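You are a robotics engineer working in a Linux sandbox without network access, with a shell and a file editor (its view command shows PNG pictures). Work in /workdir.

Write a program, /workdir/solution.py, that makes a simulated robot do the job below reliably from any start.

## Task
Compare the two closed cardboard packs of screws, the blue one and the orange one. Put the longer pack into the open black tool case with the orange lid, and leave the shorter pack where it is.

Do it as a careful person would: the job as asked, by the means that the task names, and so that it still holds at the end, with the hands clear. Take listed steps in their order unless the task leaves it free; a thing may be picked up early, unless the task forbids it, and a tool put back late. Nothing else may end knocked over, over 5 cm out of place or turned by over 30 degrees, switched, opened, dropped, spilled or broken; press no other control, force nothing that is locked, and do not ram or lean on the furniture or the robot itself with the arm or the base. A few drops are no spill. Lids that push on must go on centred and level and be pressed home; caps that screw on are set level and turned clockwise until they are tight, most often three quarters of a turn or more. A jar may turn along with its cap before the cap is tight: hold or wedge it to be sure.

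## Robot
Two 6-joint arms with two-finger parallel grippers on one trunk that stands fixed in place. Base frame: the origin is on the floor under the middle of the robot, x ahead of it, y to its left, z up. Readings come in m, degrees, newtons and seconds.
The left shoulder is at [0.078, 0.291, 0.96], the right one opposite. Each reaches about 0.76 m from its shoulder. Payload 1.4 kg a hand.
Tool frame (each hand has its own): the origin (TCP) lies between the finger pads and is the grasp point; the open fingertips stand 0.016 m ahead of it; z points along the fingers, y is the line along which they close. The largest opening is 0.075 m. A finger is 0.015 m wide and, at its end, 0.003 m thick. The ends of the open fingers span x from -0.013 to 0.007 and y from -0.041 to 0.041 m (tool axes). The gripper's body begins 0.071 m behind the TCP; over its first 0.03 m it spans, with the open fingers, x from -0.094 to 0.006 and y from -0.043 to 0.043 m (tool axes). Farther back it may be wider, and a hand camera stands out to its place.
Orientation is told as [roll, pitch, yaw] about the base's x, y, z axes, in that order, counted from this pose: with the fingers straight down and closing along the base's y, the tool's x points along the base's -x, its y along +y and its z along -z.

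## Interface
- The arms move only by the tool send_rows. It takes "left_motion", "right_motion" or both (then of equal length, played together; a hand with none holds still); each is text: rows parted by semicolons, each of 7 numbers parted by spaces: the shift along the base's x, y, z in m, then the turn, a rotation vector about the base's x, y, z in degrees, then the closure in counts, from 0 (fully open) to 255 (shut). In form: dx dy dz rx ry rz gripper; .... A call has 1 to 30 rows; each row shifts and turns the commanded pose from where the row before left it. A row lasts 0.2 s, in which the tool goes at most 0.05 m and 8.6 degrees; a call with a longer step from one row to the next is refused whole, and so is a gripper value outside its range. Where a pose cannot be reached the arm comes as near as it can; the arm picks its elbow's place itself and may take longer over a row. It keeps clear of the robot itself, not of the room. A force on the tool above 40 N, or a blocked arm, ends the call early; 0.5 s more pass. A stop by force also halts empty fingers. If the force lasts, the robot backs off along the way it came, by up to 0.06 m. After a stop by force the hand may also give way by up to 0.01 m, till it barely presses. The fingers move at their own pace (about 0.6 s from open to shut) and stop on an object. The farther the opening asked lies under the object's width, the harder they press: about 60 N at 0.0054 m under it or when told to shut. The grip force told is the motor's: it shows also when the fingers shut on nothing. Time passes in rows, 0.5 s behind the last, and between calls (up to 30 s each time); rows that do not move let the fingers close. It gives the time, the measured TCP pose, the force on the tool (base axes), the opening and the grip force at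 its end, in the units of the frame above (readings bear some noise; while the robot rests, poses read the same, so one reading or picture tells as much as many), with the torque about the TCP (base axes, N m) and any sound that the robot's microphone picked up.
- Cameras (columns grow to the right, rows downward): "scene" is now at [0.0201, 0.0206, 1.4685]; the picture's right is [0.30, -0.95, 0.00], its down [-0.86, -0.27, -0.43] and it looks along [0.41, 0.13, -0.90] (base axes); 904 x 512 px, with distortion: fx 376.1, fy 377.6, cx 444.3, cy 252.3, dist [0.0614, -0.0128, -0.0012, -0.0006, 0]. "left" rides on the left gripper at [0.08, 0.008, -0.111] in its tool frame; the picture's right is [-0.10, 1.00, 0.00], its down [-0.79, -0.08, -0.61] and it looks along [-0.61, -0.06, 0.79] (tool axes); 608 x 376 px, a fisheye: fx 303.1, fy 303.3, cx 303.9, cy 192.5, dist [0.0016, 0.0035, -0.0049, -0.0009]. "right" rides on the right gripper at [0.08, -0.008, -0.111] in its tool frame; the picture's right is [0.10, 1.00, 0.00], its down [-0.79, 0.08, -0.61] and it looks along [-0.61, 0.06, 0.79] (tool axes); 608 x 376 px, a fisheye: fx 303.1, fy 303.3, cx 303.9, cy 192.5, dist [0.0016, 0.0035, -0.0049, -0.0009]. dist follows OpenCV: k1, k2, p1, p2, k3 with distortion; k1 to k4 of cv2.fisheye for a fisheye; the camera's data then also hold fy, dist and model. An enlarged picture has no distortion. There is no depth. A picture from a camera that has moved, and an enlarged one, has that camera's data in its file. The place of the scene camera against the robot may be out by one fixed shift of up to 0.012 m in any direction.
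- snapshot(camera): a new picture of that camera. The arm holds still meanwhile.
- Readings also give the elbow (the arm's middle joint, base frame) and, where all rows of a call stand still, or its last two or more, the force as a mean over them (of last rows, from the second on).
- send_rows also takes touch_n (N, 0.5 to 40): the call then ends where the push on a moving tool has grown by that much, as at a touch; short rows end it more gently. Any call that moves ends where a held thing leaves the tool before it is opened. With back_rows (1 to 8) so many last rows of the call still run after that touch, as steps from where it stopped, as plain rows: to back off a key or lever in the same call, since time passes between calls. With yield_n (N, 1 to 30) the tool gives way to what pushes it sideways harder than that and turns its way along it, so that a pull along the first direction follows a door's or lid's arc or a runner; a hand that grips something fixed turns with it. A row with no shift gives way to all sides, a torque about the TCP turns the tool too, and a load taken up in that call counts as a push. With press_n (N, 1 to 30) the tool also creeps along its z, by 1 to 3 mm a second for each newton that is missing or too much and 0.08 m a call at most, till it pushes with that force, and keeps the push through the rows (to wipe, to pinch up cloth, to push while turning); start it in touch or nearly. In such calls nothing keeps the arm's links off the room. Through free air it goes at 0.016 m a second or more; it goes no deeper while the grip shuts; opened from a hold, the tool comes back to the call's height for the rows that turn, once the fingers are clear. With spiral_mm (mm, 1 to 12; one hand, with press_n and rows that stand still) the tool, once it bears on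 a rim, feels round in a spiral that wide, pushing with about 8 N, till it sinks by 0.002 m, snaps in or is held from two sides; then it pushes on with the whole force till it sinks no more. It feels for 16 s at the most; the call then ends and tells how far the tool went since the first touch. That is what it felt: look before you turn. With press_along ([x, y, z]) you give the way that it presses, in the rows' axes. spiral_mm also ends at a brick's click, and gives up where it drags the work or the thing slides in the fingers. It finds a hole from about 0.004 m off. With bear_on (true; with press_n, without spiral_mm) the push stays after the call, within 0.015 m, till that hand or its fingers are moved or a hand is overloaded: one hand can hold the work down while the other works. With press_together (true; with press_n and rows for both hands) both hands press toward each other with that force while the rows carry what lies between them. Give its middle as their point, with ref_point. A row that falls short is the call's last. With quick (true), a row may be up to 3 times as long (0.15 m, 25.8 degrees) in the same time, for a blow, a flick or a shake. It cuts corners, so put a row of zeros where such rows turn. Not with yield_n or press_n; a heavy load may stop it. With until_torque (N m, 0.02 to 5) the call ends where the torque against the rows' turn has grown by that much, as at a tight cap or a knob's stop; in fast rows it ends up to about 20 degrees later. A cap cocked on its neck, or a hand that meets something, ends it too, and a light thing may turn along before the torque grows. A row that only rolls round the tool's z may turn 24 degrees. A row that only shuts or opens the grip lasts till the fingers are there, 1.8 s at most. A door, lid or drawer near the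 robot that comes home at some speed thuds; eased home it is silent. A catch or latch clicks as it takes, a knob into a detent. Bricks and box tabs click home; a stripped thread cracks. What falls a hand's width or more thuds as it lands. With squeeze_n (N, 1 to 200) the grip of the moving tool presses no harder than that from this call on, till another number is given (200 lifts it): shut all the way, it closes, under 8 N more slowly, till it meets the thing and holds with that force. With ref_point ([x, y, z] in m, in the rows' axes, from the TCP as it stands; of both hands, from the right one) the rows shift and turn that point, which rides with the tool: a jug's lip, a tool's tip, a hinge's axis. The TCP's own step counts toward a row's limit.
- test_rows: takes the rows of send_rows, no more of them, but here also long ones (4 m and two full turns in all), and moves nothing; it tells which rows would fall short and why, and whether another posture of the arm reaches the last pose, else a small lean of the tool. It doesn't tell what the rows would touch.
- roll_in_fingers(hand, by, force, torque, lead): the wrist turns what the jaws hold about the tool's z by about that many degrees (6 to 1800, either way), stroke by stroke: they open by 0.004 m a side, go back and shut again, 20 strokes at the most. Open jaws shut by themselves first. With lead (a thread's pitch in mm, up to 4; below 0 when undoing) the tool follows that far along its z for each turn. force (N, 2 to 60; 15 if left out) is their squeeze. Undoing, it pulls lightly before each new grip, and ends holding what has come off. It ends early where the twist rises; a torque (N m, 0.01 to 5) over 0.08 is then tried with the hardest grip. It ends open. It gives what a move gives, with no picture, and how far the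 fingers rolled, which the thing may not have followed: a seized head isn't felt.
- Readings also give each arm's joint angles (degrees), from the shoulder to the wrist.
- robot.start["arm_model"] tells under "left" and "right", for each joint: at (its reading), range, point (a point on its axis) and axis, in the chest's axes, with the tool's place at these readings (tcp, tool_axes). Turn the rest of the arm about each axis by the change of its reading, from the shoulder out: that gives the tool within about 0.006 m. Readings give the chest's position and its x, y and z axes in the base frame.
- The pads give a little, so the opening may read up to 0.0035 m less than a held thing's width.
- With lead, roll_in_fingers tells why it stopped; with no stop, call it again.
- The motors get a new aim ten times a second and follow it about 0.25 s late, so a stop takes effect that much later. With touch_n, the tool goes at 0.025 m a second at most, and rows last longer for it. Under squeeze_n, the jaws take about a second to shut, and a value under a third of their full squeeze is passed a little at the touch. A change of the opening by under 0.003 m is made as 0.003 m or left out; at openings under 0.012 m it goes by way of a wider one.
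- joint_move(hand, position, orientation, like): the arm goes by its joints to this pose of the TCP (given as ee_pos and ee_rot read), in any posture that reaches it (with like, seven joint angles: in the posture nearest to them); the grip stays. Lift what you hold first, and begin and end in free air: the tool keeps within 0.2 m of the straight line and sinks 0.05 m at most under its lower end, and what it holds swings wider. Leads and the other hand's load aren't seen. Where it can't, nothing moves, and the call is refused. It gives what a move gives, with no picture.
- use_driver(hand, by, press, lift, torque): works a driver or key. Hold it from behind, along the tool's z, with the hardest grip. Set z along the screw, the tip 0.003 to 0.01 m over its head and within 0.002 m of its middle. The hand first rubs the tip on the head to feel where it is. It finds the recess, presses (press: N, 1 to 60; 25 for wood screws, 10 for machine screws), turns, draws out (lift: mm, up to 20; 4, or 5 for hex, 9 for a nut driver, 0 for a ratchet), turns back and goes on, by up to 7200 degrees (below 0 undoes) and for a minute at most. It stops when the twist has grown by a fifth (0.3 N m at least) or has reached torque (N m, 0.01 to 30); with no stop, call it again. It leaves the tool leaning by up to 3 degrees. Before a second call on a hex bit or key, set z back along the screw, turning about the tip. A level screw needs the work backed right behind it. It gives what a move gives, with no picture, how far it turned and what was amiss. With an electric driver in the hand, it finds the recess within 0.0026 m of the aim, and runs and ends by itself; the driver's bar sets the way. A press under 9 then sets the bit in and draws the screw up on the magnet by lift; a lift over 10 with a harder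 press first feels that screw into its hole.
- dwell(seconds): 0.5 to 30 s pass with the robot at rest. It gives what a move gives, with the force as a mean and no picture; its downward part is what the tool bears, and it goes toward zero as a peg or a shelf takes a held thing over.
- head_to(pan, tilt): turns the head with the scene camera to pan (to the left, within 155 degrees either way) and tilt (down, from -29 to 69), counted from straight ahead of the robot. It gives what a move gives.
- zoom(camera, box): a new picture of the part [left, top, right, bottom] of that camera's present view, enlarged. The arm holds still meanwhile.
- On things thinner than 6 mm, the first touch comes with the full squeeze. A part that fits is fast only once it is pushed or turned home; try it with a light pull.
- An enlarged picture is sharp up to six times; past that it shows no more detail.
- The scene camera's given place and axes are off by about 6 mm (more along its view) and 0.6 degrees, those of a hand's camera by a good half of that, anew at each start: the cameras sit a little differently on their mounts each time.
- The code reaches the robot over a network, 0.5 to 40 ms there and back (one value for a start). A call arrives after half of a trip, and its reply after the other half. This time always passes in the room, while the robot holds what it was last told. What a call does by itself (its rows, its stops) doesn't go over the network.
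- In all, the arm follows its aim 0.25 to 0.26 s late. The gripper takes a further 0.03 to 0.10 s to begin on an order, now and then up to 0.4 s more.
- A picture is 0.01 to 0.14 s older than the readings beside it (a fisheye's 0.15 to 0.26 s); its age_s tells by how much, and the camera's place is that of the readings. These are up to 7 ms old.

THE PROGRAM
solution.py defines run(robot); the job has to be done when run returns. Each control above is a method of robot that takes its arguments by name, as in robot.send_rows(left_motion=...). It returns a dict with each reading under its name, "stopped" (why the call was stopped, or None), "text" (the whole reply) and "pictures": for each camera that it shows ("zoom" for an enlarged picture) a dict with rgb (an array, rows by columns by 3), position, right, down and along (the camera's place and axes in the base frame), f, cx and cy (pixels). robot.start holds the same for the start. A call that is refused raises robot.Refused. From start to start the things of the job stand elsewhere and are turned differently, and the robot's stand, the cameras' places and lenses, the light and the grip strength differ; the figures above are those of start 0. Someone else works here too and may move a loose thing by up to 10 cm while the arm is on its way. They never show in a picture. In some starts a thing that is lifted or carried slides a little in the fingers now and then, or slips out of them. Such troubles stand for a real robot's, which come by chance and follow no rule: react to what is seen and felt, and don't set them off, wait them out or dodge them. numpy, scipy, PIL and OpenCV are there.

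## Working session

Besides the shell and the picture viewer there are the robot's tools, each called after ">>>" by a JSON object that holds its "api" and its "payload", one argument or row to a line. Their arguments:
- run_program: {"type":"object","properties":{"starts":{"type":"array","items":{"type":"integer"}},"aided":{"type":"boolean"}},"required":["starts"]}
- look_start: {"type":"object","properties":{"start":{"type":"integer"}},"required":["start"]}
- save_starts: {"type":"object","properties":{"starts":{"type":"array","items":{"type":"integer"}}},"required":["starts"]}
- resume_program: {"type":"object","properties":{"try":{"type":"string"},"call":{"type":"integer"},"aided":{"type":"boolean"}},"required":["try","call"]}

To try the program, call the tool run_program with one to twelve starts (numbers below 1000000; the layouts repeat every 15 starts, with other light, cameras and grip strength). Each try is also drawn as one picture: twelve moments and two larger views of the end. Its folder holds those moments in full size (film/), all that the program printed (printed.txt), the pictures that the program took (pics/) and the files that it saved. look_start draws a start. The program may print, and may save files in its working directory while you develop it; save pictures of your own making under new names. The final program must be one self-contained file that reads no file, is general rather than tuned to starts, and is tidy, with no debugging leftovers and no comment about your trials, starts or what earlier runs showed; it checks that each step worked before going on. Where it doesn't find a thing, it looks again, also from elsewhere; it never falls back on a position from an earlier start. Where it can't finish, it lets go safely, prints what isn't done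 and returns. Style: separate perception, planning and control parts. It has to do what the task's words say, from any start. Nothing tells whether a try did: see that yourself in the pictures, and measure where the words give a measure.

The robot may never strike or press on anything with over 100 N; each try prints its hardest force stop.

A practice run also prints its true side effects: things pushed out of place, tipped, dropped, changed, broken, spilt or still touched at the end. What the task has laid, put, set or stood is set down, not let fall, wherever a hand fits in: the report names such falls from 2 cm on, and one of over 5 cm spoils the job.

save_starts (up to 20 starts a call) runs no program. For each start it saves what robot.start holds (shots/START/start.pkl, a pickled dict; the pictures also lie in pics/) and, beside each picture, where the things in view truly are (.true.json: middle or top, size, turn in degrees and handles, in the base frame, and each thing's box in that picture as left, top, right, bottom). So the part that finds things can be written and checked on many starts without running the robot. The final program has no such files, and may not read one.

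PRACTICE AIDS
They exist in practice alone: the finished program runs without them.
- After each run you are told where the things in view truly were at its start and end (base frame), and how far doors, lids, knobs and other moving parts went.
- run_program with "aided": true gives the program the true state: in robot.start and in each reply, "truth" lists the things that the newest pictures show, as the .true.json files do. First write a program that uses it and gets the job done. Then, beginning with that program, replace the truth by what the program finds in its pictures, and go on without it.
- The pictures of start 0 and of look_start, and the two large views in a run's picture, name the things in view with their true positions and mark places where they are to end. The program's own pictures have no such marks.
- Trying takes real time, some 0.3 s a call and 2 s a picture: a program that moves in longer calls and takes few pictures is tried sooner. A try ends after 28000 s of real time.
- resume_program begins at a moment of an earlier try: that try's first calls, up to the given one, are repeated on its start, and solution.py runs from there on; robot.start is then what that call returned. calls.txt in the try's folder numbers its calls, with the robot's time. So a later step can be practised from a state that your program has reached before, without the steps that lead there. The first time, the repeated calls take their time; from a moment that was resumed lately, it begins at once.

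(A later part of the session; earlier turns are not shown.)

```bash
cd /workdir; cat dev/rec.py; cut -c1-220 runs/014_start4/debug.txt | grep -v TRUTH | head -90
```

```text
import pickle, time, traceback, builtins, functools
SEEN={};LOG=[];NOTES=[];DBG=open('debug.txt','w')
class Rec:
    def __init__(s,robot): s.r=robot;s.start=robot.start;s.Refused=robot.Refused;s.n=0
    def __getattr__(s,n):
        def f(**k):
            r=getattr(s.r,n)(**k);s.n+=1
            LOG.append((n,k,r))
            for t in (r.get('truth') or []):
                if 'size' in t:
                    key=(t['name'],tuple(t['size'])[0] if t['name']!='screw box' else max(t['size']));c=np.array(t['centre'])
                    if key not in SEEN or np.linalg.norm(SEEN[key]-c)>0.002: SEEN[key]=c;note('      TRUTH',key,c*1e3,t['yaw'],t.get('tilt'))
            return r
        return f
def note(*a): builtins.print('[%d]'%len(LOG),*a,file=DBG,flush=True)
def print(*a): builtins.print('[%d]'%len(LOG),*[str(x)[:110] for x in a]);note('PRINT',*a)
np.set_printoptions(precision=1,suppress=True,linewidth=200)
_send=Hand.send
def send(self,commands,**k):
    q0=self.joints;c0=self.command
    try: _send(self,commands,**k)
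    finally:
        f=np.array(self.reply[self.name+'_wrist_force'])
        NOTES.append(('send',len(LOG),self.name,c0,np.array(commands[-1]),q0,self.joints,f,self.reply['stopped'],self.closure))
        note('   send',self.name[0],len(commands),'lag',self.aim-self.joints,'q%.0f,%.0f'%tuple(self.joints[1:3]),'tcp',self.tool.p*1e3,'miss',(self.arm.tool(self.aim).p-self.trim-self.tool.p)*1e3,'W%.1f'%self.borne,'Fz %.0f'%f[2],'op %.1f %.0fN'%(self.opening*1e3,self.reply[self.name+'_grasp_force']),self.reply['stopped'] or '',[l for l in self.reply['text'].split('\n') if 'sound' in l or 'heard' in l] or '')
Hand.send=send
def edge_support(view, parts, occluders=()):
    """How many of the parts' edge marks are in view, and the share of them that the picture bears out."""
    hits = []
    for box, feature in parts:
        others = [b.grown(-0.002) for b, _ in parts if b is not box] + list(occluders)
        places, found, normal, strength = match_edges(view, box, feature, others, 4.0)
        miss = ((view.project(box.pose.apply(places * box.half)) - found) * normal).sum(1)
        hits.extend((strength > 0.05) & (np.abs(miss) < 2.5))
    return len(hits), float(np.mean(hits)) if hits else 0.0


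def _yaw(P): return (np.degrees(np.arctan2(P.R[1,0],P.R[0,0]))+180)%360-180
def _box(b): return 'None' if b is None else '%s yaw %.1f lean %.1f size %s'%(b.centre*1e3,_yaw(b.pose),np.degrees(np.arccos(np.clip(b.pose.R[2,2],-1,1))),b.half*2e3)
def _plan(p): return 'None' if p is None else '%s case=%s margin %.1f grip %s tilt %.0f goal %s yaw %.0f lean %.0f'%(p.hand,p.into_case,p.margin*1e3,p.grip.p*1e3,np.degrees(np.arccos(-p.grip.R[2,2])),p.goal.p*1e3,_yaw(p.goal),np.degrees(np.arccos(p.goal.R[2,2])))
def _wrap(name,show):
    f=globals().get(name)
    if f is None: return
    def g(*a,**k):
        t=time.process_time();r=f(*a,**k);note(name,'%.1fs'%(time.process_time()-t),show(r,a));NOTES.append((name,len(LOG),keep(r),keep([x for x in a if not isinstance(x,View)]),[keep(x.camera) for x in a if isinstance(x,View)]));return r
    globals()[name]=g
def keep(x):
    if isinstance(x,Pose): return ('Pose',x.p,x.R)
    if isinstance(x,Box): return ('Box',keep(x.pose),x.half)
    if isinstance(x,Sighting): return keep(x.pack)
    if isinstance(x,Case): return ('Case',keep(x.pose))
    if isinstance(x,dict): return {k:keep(v) for k,v in x.items()}
    if isinstance(x,(list,tuple)): return [keep(v) for v in x]
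    return x if isinstance(x,(str,float,int,np.ndarray,type(None))) else None
def _reg(r,a):
    if r is None: return 'None'
    v,tool=a[0],a[1];seen=tool@tool.nudged(np.zeros(3),r[1]).inverse()
    sup=[edge_support(v,case_parts(Case(seen@r[2].pose)),r[2].fittings())]+[edge_support(v,[(Box(seen@p.pose,p.half),None)]) for c,p in sorted(r[3].items())]
    return 'shift %s twist %s case %s %.1f support %s'%(r[0]*1e3,np.degrees(r[1]),r[2].pose.p*1e3,_yaw(r[2].pose),['%d %.2f'%s for s in sup])
def _held(r,a):
    if r is None: return 'None'
    t=a[2];g0=a[3].pose.inverse()@t;g1=r.pose.inverse()@t
    return 'grip %s -> %s turned %.1f'%(g0.p*1e3,g1.p*1e3,np.degrees(angle_between(g0.R,g1.R)))
_wrap('register',_reg);_wrap('held_pack',_held)
_wrap('locate_pack',lambda r,a:a[1]+(' None' if r is None else ' %s moved %s sup %.2f sh %.2f'%(_box(r.pack).split(' size')[0],(r.pack.centre-a[2].centre)*1e3,r.support,r.share)));_wrap('measure_pack',lambda r,a:a[1]+' '+_box(r))
_wrap('choose_plan',lambda r,a:_plan(r));_wrap('plan_spot',lambda r,a:_plan(r));_wrap('plan_route',lambda r,a:'None' if r is None else 'ok')
_wrap('plan_view',lambda r,a:'None' if r is None else r.p*1e3)
_wrap('find_case',lambda r,a:'None' if r is None else '%s %.1f'%(r.pose.p*1e3,_yaw(r.pose)))
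_wrap('refit_case',lambda r,a:'%s %.1f sup %.2f'%(r[0].pose.p*1e3,_yaw(r[0].pose),r[1]))
_run=run
def run(robot):
    rec=Rec(robot)
    try: _run(rec)
    except Exception: traceback.print_exc()
    finally: pickle.dump((robot.start,LOG,NOTES),open('log.pkl','wb'));DBG.close()
[1]    send l 5 lag [-0.2  0.2 -0.2 -0.  -0.1  0.2] q11,110 tcp [329.6 292.4 906.9] miss [ 1.2  0.9 -0.4] W0.0 Fz -1 op 74.9 0N  
[2]    send l 6 lag [-0.5 -0.1 -0.5  0.1  0.1 -0.3] q15,90 tcp [348.  430.3 963.8] miss [-0.1  3.9  2.5] W0.0 Fz -1 op 74.9 0N  
[3]    send r 5 lag [ 0.2  0.5 -1.1  0.5 -0.  -0.2] q36,70 tcp [332.  -12.8 927. ] miss [0.6 2.2 1. ] W0.0 Fz -2 op 74.9 0N  
[4]    send r 14 lag [-0.4  0.3  0.   0.1 -0.5 -0.2] q15,90 tcp [ 348.4 -433.6  967.7] miss [-0.5 -0.6 -1.4] W0.0 Fz 1 op 74.9 0N  
[6] refit_case 0.0s [719.2 116.1 446.6] -50.1 sup 0.93
[6] refit_case 0.0s [719.9 116.1 446.5] -49.9 sup 0.94
[6] refit_case 0.0s [719.9 115.4 447.4] -49.7 sup 0.92
[6] refit_case 0.0s [719.4 116.5 446.1] -50.3 sup 0.94
[6] find_case 0.2s [719.9 116.1 446.5] -49.9
[7] refit_case 0.1s [719.1 114.5 448.9] -49.6 sup 0.95
[8] measure_pack 0.0s blue None
[9] measure_pack 0.1s blue None
[10] measure_pack 0.1s blue [483.6 374.4 494.3] yaw 134.7 lean 0.0 size [84.4 59.9 49.3]
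[11] measure_pack 0.1s orange [394.5 285.4 490.2] yaw 134.8 lean 0.0 size [101.3  60.4  57.4]
[11] PRINT Lengths: blue 84 mm, orange 101 mm
[11] choose_plan 2.0s left case=True margin 14.0 grip [ 0.  -0.  13.5] tilt 15 goal [626.1 196.2 501.4] yaw 129 lean 21
[12] plan_route 0.0s ok
[13]    send l 12 lag [-0.  -0.3 -0.  -0.1  0.   0. ] q54,126 tcp [368.4 308.7 627.8] miss [2.3 0.7 1.4] W0.0 Fz 2 op 74.9 0N  
[14] register 0.7s shift [-2.9  5.1  1.4] twist [1.4 1.4 0.2] case [716.3 120.  450.5] -49.6 support ['54 0.80', '99 0.98', '95 1.00']
[14] locate_pack 2.8s blue [482.1 381.3 492.7] yaw -45.4 lean 0.7 moved [ 1.2  0.2 -1.5] sup 0.98 sh 0.57
[14] locate_pack 0.0s orange [390.9 288.9 493.4] yaw 134.6 lean 0.1 moved [-0.1  0.1  0.4] sup 1.00 sh 0.90
[14] choose_plan 1.9s left case=True margin 14.2 grip [-0.   0.  12.2] tilt 14 goal [625.4 202.1 501.6] yaw 132 lean 18
[14] plan_route 0.0s ok
[15]    send l 4 lag [-0.3  0.2 -0.2 -0.3  0.1 -0.6] q68,117 tcp [378.4 297.2 567.2] miss [ 2.   2.3 -0.9] W0.0 Fz 4 op 74.9 0N  
[16] register 0.6s shift [-0.4 -0.5  0.3] twist [ 0.1  0.  -0.1] case [715.6 119.2 451.3] -49.6 support ['49 0.92', '123 0.93', '125 1.00']
[16] locate_pack 2.8s blue [481.4 380.7 493.2] yaw -45.3 lean 0.7 moved [ 0.4  0.  -0.4] sup 0.93 sh 0.55
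[16] locate_pack 0.0s orange [389.9 288.5 494.6] yaw 134.9 lean 0.1 moved [-0.1  0.1  0.2] sup 0.96 sh 0.92
[17]    send l 3 lag [-0.2 -0.5  0.   0.3  0.1 -0.7] q70,116 tcp [380.9 298.5 557.7] miss [-0.3 -0.7  3. ] W0.0 Fz 2 op 74.9 0N  
[18]    send l 3 lag [-0.1 -0.1 -0.4  0.4 -0.2 -0. ] q71,115 tcp [381.3 298.8 553.1] miss [ 0.3 -2.1  1.3] W0.0 Fz 2 op 74.9 0N  
[19]    send l 3 lag [ 0.1  0.1 -0.4  0.3 -0.2  0.1] q72,114 tcp [382.8 297.1 547.7] miss [-0.1 -1.5  0.4] W0.0 Fz 3 op 74.9 0N  
[20] register 0.5s shift [-0.   0.3 -0. ] twist [-0.1  0.   0. ] case [715.5 119.6 451.2] -49.6 support ['60 0.90', '132 0.91', '139 1.00']
[20] locate_pack 2.3s blue [481.3 381.  493.1] yaw -45.2 lean 0.9 moved [ 0.2 -0.1 -0.3] sup 0.90 sh 0.54
[20] locate_pack 0.0s orange [389.8 288.7 494.7] yaw 134.9 lean 0.1 moved [-0.  0. -0.] sup 0.96 sh 0.93
[21]    send l 4 lag [ 0.1 -0.3 -0.1  0.2  0.1  0.1] q74,112 tcp [383.8 294.1 538. ] miss [0.3 0.2 1.7] W0.0 Fz 3 op 74.9 0N  
[22]    send l 4 lag [ 0.2  0.  -0.2  0.1  0.1  0.2] q76,110 tcp [386.4 292.4 531.1] miss [-0.9  0.5  0.4] W0.0 Fz 3 op 74.9 0N  
[23]    send l 4 lag [ 0.1 -0.1 -0.2  0.   0.1 -0. ] q78,109 tcp [386.8 290.6 522.6] miss [0.2 0.9 0.7] W0.0 Fz 3 op 74.9 0N  
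[24]    send l 4 lag [-0.1 -0.1 -0.   0.1  0.1 -0.1] q79,107 tcp [389.8 288.9 514. ] miss [-1.4  1.2  1.1] W0.0 Fz 4 op 74.9 0N  
[25]    send l 4 lag [ 0.1 -0.1 -0.2  0.1  0.2  0.1] q81,105 tcp [389.6 288.7 505.8] miss [ 0.2 -0.   1.1] W0.0 Fz 2 op 74.9 0N  
[26]    send l 5 lag [-0.1 -0.1  0.2 -0.1 -0.1 -0.2] q81,105 tcp [390.9 288.2 505.7] miss [-1.3  0.6  1.1] W0.0 Fz 3 op 58.1 43N  
[27]    send l 5 lag [ 0.1  0.1 -0.1  0.   0.1  0. ] q81,105 tcp [391.9 288.7 506.6] miss [-0.2 -0.3 -0.6] W0.0 Fz -4 op 58.1 43N  
[28]    send l 8 lag [ 0.  -0.   0.   0.3  0.   0. ] q70,113 tcp [392.5 288.8 556.4] miss [-0.6 -0.1  0.2] W5.2 Fz -9 op 58.1 43N  
[29] held_pack 0.1s grip [ 0.1  0.1 11.1] -> [ 0.6 -0.3 17.9] turned 0.9
[29] register 0.2s shift [0.8 0.6 0.6] twist [-0.   0.2 -0.1] case [716.5 120.4 452.1] -49.6 support ['56 1.00', '132 0.87']
[31] refit_case 0.0s [715.6 121.6 450.2] -50.2 sup 0.93
[31] refit_case 0.0s [716.7 121.6 449.7] -50.0 sup 0.96
[31] refit_case 0.0s [716.3 121.1 450.5] -49.8 sup 0.96
[31] refit_case 0.0s [716.3 122.  449.4] -50.3 sup 0.92
[31] refit_case 0.0s [715.9 120.9 451.3] -49.8 sup 0.96
[31] find_case 0.2s [715.9 120.9 451.3] -49.8
[32] refit_case 0.0s [716.4 119.9 451.5] -49.6 sup 0.93
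[32] plan_spot 0.4s left case=True margin 16.0 grip [ 0.6 -0.3 17.9] tilt 13 goal [628.5 198.5 502.8] yaw 139 lean 21
[32] plan_route 1.4s ok
[33]    send l 16 lag [0. 0. 0. 0. 0. 0.] q57,103 tcp [450.8 270.8 649.7] miss [-0.1 -0.  -0.1] W0.0 Fz -1 op 12.5 0N stopped in row 7 (left hand): the held thing left the tool; the commanded pose is now the measured one
[33] PRINT Setback: the left arm stopped in row 7 (left hand): the held thing left the tool; the commanded pose is now the measured one
[35]    send l 2 lag [ 0.   0.   0.  -0.1 -0.1  0. ] q57,103 tcp [450.1 270.9 649.4] miss [ 0.6 -0.1  0.2] W0.0 Fz 1 op 74.9 0N  
[36] plan_route 0.0s ok
[37]    send l 12 lag [-0.2  0.8 -1.3  0.4 -0.1  0.1] q14,91 tcp [344.3 431.7 964.8] miss [3.6 2.5 1.5] W0.0 Fz -2 op 74.9 0N  
[39] refit_case 0.0s [716.5 121.7 449. ] -50.2 sup 0.95
[39] refit_case 0.0s [717.4 121.6 448.7] -49.9 sup 0.96
[39] refit_case 0.0s [717.2 120.9 449.6] -49.7 sup 0.95
[39] refit_case 0.0s [717.1 122.1 448.3] -50.3 sup 0.94
[39] refit_case 0.0s [716.3 120.5 451.1] -49.6 sup 0.95
[39] find_case 0.2s [716.3 120.5 451.1] -49.6
[40] refit_case 0.0s [716.5 119.9 451.3] -49.6 sup 0.95
[41] locate_pack 2.2s blue [478.9 378.6 501.3] yaw -45.6 lean 2.0 moved [-3.3 -3.2  7.2] sup 0.98 sh 0.60
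[41] locate_pack 1.2s orange [406.5 267.6 504.5] yaw -34.1 lean 1.5 moved [-43.3  -1.2  23.7] sup 0.86 sh 0.68
[41] choose_plan 1.3s left case=True margin 14.1 grip [ 0.   0.  12.4] tilt 15 goal [625.6 203.3 501.8] yaw -48 lean 16
[41] plan_route 0.0s ok
[42]    send l 12 lag [ 0.1 -0.  -0.1 -0.3  0.2  0.2] q50,129 tcp [373.8 284.1 641.7] miss [ 2.1 -0.   0.4] W0.0 Fz 2 op 74.9 0N  
[43] register 0.5s shift [ 1.7  3.1 -6.8] twist [ 0.9 -0.1  0.5] case [718.4 122.  446.8] -49.6 support ['57 0.98', '96 0.98', '91 0.99']
[43] locate_pack 2.3s blue [481.  383.3 492.5] yaw -45.3 lean 1.4 moved [ 1.1  0.3 -1.4] sup 0.97 sh 0.51
[43] locate_pack 0.0s orange [409.6 270.5 494. ] yaw -33.4 lean 1.6 moved [ 0.7 -0.5 -2.3] sup 0.96 sh 0.89
[43] choose_plan 1.7s left case=True margin 14.1 grip [-0.   0.  13.7] tilt 16 goal [627.7 204.8 497.1] yaw -48 lean 17
[43] plan_route 0.0s ok
[44]    send l 4 lag [ 0.1 -0.3  0.1 -0.2  0.2  0.2] q68,117 tcp [391.7 278.5 564.7] miss [ 2.7 -0.4  1.9] W0.0 Fz 3 op 74.9 0N  
[45] register 0.5s shift [-0.1 -0.9  0.7] twist [ 0.1 -0.1 -0.1] case [717.8 120.7 447.9] -49.6 support ['44 0.82', '123 0.97', '125 1.00']
[45] locate_pack 2.2s blue [480.9 382.1 493.9] yaw -45.0 lean 1.3 moved [ 0.5 -0.1 -0.2] sup 0.92 sh 0.46
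[45] locate_pack 0.0s orange [409.4 269.4 495.3] yaw -33.3 lean 1.7 moved [-0.   0.1  0.2] sup 0.92 sh 0.93
[46]    send l 4 lag [-0.1 -0.4  0.2 -0.1 -0.1  0.2] q70,114 tcp [397.6 275.2 557. ] miss [-0.8  0.3  0.2] W0.0 Fz 3 op 74.9 0N  
[47]    send l 4 lag [-0.  -0.  -0.5  0.3 -0.1 -0.3] q72,114 tcp [397.8 273.9 549.5] miss [ 1.2  0.4 -0.8] W0.0 Fz 2 op 74.9 0N  
[48] register 0.5s shift [-0.1 -0.1  0.1] twist [-0.  -0.1 -0.1] case [717.3 120.5 448.4] -49.5 support ['38 0.79', '129 0.93', '139 1.00']
[48] locate_pack 2.0s blue [481.  381.9 493.9] yaw -44.9 lean 1.7 moved [ 0.2 -0.2 -0. ] sup 0.93 sh 0.43
[48] locate_pack 0.0s orange [409.1 269.3 495.6] yaw -33.3 lean 1.8 moved [-0.   0.1  0.1] sup 0.88 sh 0.94
[49]    send l 4 lag [ 0.1 -0.1 -0.1 -0.1 -0.  -0.1] q74,111 tcp [402.  274.1 541.7] miss [-1.4 -0.9 -0.1] W0.0 Fz 3 op 74.9 0N  
[50]    send l 4 lag [ 0.1 -0.3  0.3 -0.3  0.  -0.1] q76,109 tcp [404.9 272.2 533.1] miss [-2.3 -0.   0.4] W0.0 Fz 3 op 74.9 0N  
[51]    send l 4 lag [-0.  -0.1  0.  -0.6 -0.  -0.2] q77,108 tcp [403.7 270.7 525.5] miss [ 1.   0.4 -0.1] W0.0 Fz 4 op 74.9 0N  
[52]    send l 4 lag [-0.1 -0.2 -0.5  0.1  0.  -0.3] q79,106 tcp [402.8 269.3 516.2] miss [4.  0.7 1.1] W0.0 Fz 4 op 74.9 0N  
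[53]    send l 4 lag [-0.1 -0.2 -0.3  0.3 -0.1 -0.2] q81,104 tcp [411.2 268.8 509.3] miss [-2.3  0.2 -0. ] W0.0 Fz 3 op 74.9 0N  
[54]    send l 5 lag [-0.1 -0.2 -0.2  0.1  0.  -0.3] q81,104 tcp [410.2 268.2 509.1] miss [-0.   0.7  0.5] W0.0 Fz 3 op 57.8 43N  
[55]    send l 5 lag [ 0.   0.1 -0.2  0.2  0.   0. ] q81,104 tcp [411.4 268.4 510.1] miss [-1.   0.2 -1. ] W0.0 Fz -5 op 57.8 43N  
```

```bash
cd /workdir; grep TRUTH runs/014_start4/debug.txt | cut -c1-160; ls runs/014_start4; cat runs/014_start4/printed.txt; sed -n 91,200p runs/014_start4/debug.txt | grep -v -e TRUTH -e refit_case | cut -c1-200 | tail -42
```

```text
[1]       TRUTH ('screw box', 0.101) [389. 290. 497.] -45.0 0
[1]       TRUTH ('open tool case', 0.4) [697. 106. 515.] -50.0 0
[1]       TRUTH ('screw box', 0.085) [481. 382. 493.] -45.0 0
[13]       TRUTH ('raw-edged shelf', 0.24) [431. 332. 459.] 45.0 0
[28]       TRUTH ('screw box', 0.101) [390. 290. 546.] -45.0 0
[33]       TRUTH ('screw box', 0.101) [408. 270. 497.] -34.0 0
[56]       TRUTH ('screw box', 0.101) [409. 270. 546.] -34.0 0
[61]       TRUTH ('screw box', 0.101) [626. 208. 649.] -38.0 19
[66]       TRUTH ('hinge screw packet', 0.116) [965. 251. 476.] -20.0 0
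[67]       TRUTH ('screw box', 0.101) [627. 205. 648.] -41.0 19
[68]       TRUTH ('screw box', 0.101) [625. 205. 623.] -40.0 19
[69]       TRUTH ('screw box', 0.101) [626. 205. 601.] -41.0 19
[70]       TRUTH ('screw box', 0.101) [627. 205. 581.] -41.0 19
[71]       TRUTH ('screw box', 0.101) [627. 205. 557.] -41.0 19
[72]       TRUTH ('screw box', 0.101) [628. 204. 533.] -41.0 19
[73]       TRUTH ('screw box', 0.101) [625. 205. 513.] -41.0 19
[74]       TRUTH ('screw box', 0.101) [625. 205. 507.] -41.0 19
[75]       TRUTH ('screw box', 0.101) [625. 205. 503.] -41.0 19
[76]       TRUTH ('screw box', 0.101) [625. 205. 499.] -41.0 19
[80]       TRUTH ('screw box', 0.101) [627. 203. 484.] -40.0 0
calls.txt
debug.txt
film
film.png
log.pkl
pics
printed.txt
solution.py
[11] Lengths: blue 84 mm, orange 101 mm
[33] Setback: the left arm stopped in row 7 (left hand): the held thing left the tool; the commanded pose is now the measure
[83] Done: the orange pack is the longer one and lies in the case.
[50]    send l 4 lag [ 0.1 -0.3  0.3 -0.3  0.  -0.1] q76,109 tcp [404.9 272.2 533.1] miss [-2.3 -0.   0.4] W0.0 Fz 3 op 74.9 0N  
[51]    send l 4 lag [-0.  -0.1  0.  -0.6 -0.  -0.2] q77,108 tcp [403.7 270.7 525.5] miss [ 1.   0.4 -0.1] W0.0 Fz 4 op 74.9 0N  
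[52]    send l 4 lag [-0.1 -0.2 -0.5  0.1  0.  -0.3] q79,106 tcp [402.8 269.3 516.2] miss [4.  0.7 1.1] W0.0 Fz 4 op 74.9 0N  
[53]    send l 4 lag [-0.1 -0.2 -0.3  0.3 -0.1 -0.2] q81,104 tcp [411.2 268.8 509.3] miss [-2.3  0.2 -0. ] W0.0 Fz 3 op 74.9 0N  
[54]    send l 5 lag [-0.1 -0.2 -0.2  0.1  0.  -0.3] q81,104 tcp [410.2 268.2 509.1] miss [-0.   0.7  0.5] W0.0 Fz 3 op 57.8 43N  
[55]    send l 5 lag [ 0.   0.1 -0.2  0.2  0.   0. ] q81,104 tcp [411.4 268.4 510.1] miss [-1.   0.2 -1. ] W0.0 Fz -5 op 57.8 43N  
[56]    send l 8 lag [ 0.2  0.  -0.   0.6  0.3  0. ] q70,112 tcp [412.7 268.2 560. ] miss [-1.3  0.2  0.1] W5.2 Fz -8 op 57.8 44N  
[57] held_pack 0.1s grip [ 2.   1.1 13.7] -> [-0.9  0.1 20.5] turned 0.7
[57] register 0.2s shift [0.8 0.6 1.6] twist [-0.1  0.3 -0.3] case [718.3 121.1 451.3] -49.5 support ['41 0.98', '122 0.93']
[59] find_case 0.2s [715.6 122.6 449.6] -49.6
[60] plan_spot 0.5s left case=True margin 16.0 grip [-0.9  0.1 20.5] tilt 16 goal [631.6 200.1 500. ] yaw -39 lean 17
[60] plan_route 1.6s ok
[61]    send l 16 lag [ 0.1  0.5 -0.7  0.6 -0.  -0.2] q73,65 tcp [626.5 205.9 670.1] miss [-0.4 -1.4 -1.8] W5.2 Fz -2 op 57.8 43N  
[62]    send l 3 lag [ 0.1  0.3 -0.5  0.6 -0.  -0.2] q74,64 tcp [626.6 205.7 669.3] miss [-0.5 -1.2 -1. ] W4.9 Fz -3 op 57.8 43N  
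[64] find_case 0.2s [716.  123.5 449.3] -49.7
[66] held_pack 0.1s grip [-0.9  0.1 20.5] -> [ 1.7  0.7 17.2] turned 0.5
[66] register 0.1s shift [1.3 1.1 0.5] twist [-0.3  0.5  0.2] case [720.3 122.9 452.1] -49.6 support ['59 1.00', '0 0.00']
[66] plan_spot 0.4s left case=True margin 14.5 grip [ 1.7  0.7 17.2] tilt 15 goal [629.7 201.4 501.3] yaw -41 lean 18
[67]    send l 3 lag [ 0.1  0.4 -0.5  0.4  0.2 -0. ] q74,64 tcp [628.1 205.3 669. ] miss [-0.7 -1.  -1.9] W4.9 Fz -2 op 57.8 43N  
[68]    send l 5 lag [-0.1  0.1 -0.4  0.4  0.  -0.3] q78,62 tcp [625.8 203.  643.7] miss [1.6 1.3 2.8] W4.9 Fz -1 op 57.8 43N  
[69]    send l 5 lag [ 0.   0.1 -0.6  0.6 -0.   0. ] q82,59 tcp [626.8 204.9 621.3] miss [ 0.6 -0.6  2.7] W4.9 Fz -0 op 57.8 43N  
[70]    send l 5 lag [-0.   0.6 -0.9  0.4  0.   0. ] q86,56 tcp [627.5 203.4 601.6] miss [-0.1  0.9 -0. ] W4.9 Fz -1 op 57.8 42N  
[71]    send l 5 lag [ 0.1  0.3 -0.7  0.7 -0.  -0. ] q91,51 tcp [628.2 205.2 577.9] miss [-0.8 -0.9  1.2] W4.9 Fz 1 op 57.8 43N  
[72]    send l 5 lag [-0.  -0.5  0.5  0.3  0.   0. ] q97,44 tcp [628.7 202.8 553.8] miss [-1.3  1.5  2.8] W4.9 Fz -0 op 57.8 44N  
[73]    send l 6 lag [ 0.1  0.3 -0.8  0.7 -0.  -0.1] q102,38 tcp [627.1 205.5 533. ] miss [ 0.3 -1.2  1.1] W4.9 Fz 1 op 57.8 43N  
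[74]    send l 4 lag [-0.   0.3 -0.9  0.9  0.   0.1] q104,36 tcp [626.9 203.7 526.9] miss [0.5 0.6 1.1] W4.9 Fz 1 op 57.8 43N  
[75]    send l 4 lag [ 0.2  0.3 -0.5  0.5  0.   0. ] q106,32 tcp [628.3 205.2 523.5] miss [-0.9 -0.9 -0.5] W4.9 Fz 1 op 57.8 43N  
[76]    send l 4 lag [ 0.  -0.3  0.8 -0.1  0.   0.1] q108,28 tcp [628.8 203.4 518.3] miss [-1.4  0.9 -0.2] W4.9 Fz 2 op 57.8 43N  
[77]    send l 4 lag [ 0.2 -0.6  2.3 -1.3  0.   0. ] q110,24 tcp [631.  204.8 517.2] miss [-3.6 -0.5 -4.1] W4.9 Fz 2 op 57.8 43N  
[78]    send l 3 lag [ 0.   1.   0.  -0.3  0.1 -0.3] q109,27 tcp [629.9 202.4 516.7] miss [-2.5  1.9 -8.6] W4.9 Fz -5 op 57.8 43N  
[79]    send l 5 lag [ 0.   0.6 -1.3  0.1 -0.2 -0.1] q109,28 tcp [627.3 203.3 516. ] miss [ 3.1 -0.7  1.1] W4.9 Fz 4 op 57.8 43N  
[80]    send l 2 lag [ 0.   0.6 -1.2  0.  -0.2 -0.2] q109,28 tcp [627.5 203.7 516.1] miss [ 2.9 -1.1  1. ] W0.0 Fz 3 op 74.9 0N  
[81]    send l 14 lag [ 0.1  0.1 -0.9  0.7 -0.2 -0.3] q81,61 tcp [625.2 204.6 624.8] miss [ 2.3 -0.9  2.3] W0.0 Fz -3 op 74.9 0N  
[82] register 0.2s shift [ 1.1 -0.9  0. ] twist [-0.3 -0.   0.1] case [722.1 121.4 452.2] -49.7 support ['85 1.00', '0 0.00', '43 0.37']
[82] locate_pack 1.2s orange [631.7 197.6 487.2] yaw -40.2 lean 0.1 moved [ 0.9 -1.7  2.6] sup 0.67 sh 0.51
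[82] plan_route 0.0s ok
[83]    send l 16 lag [ 0.   0.1  0.4 -0.4  0.   0. ] q15,90 tcp [347.8 434.1 968.9] miss [ 0.1  0.1 -2.6] W0.0 Fz 2 op 74.9 0N  
[83] PRINT Done: the orange pack is the longer one and lies in the case.
```

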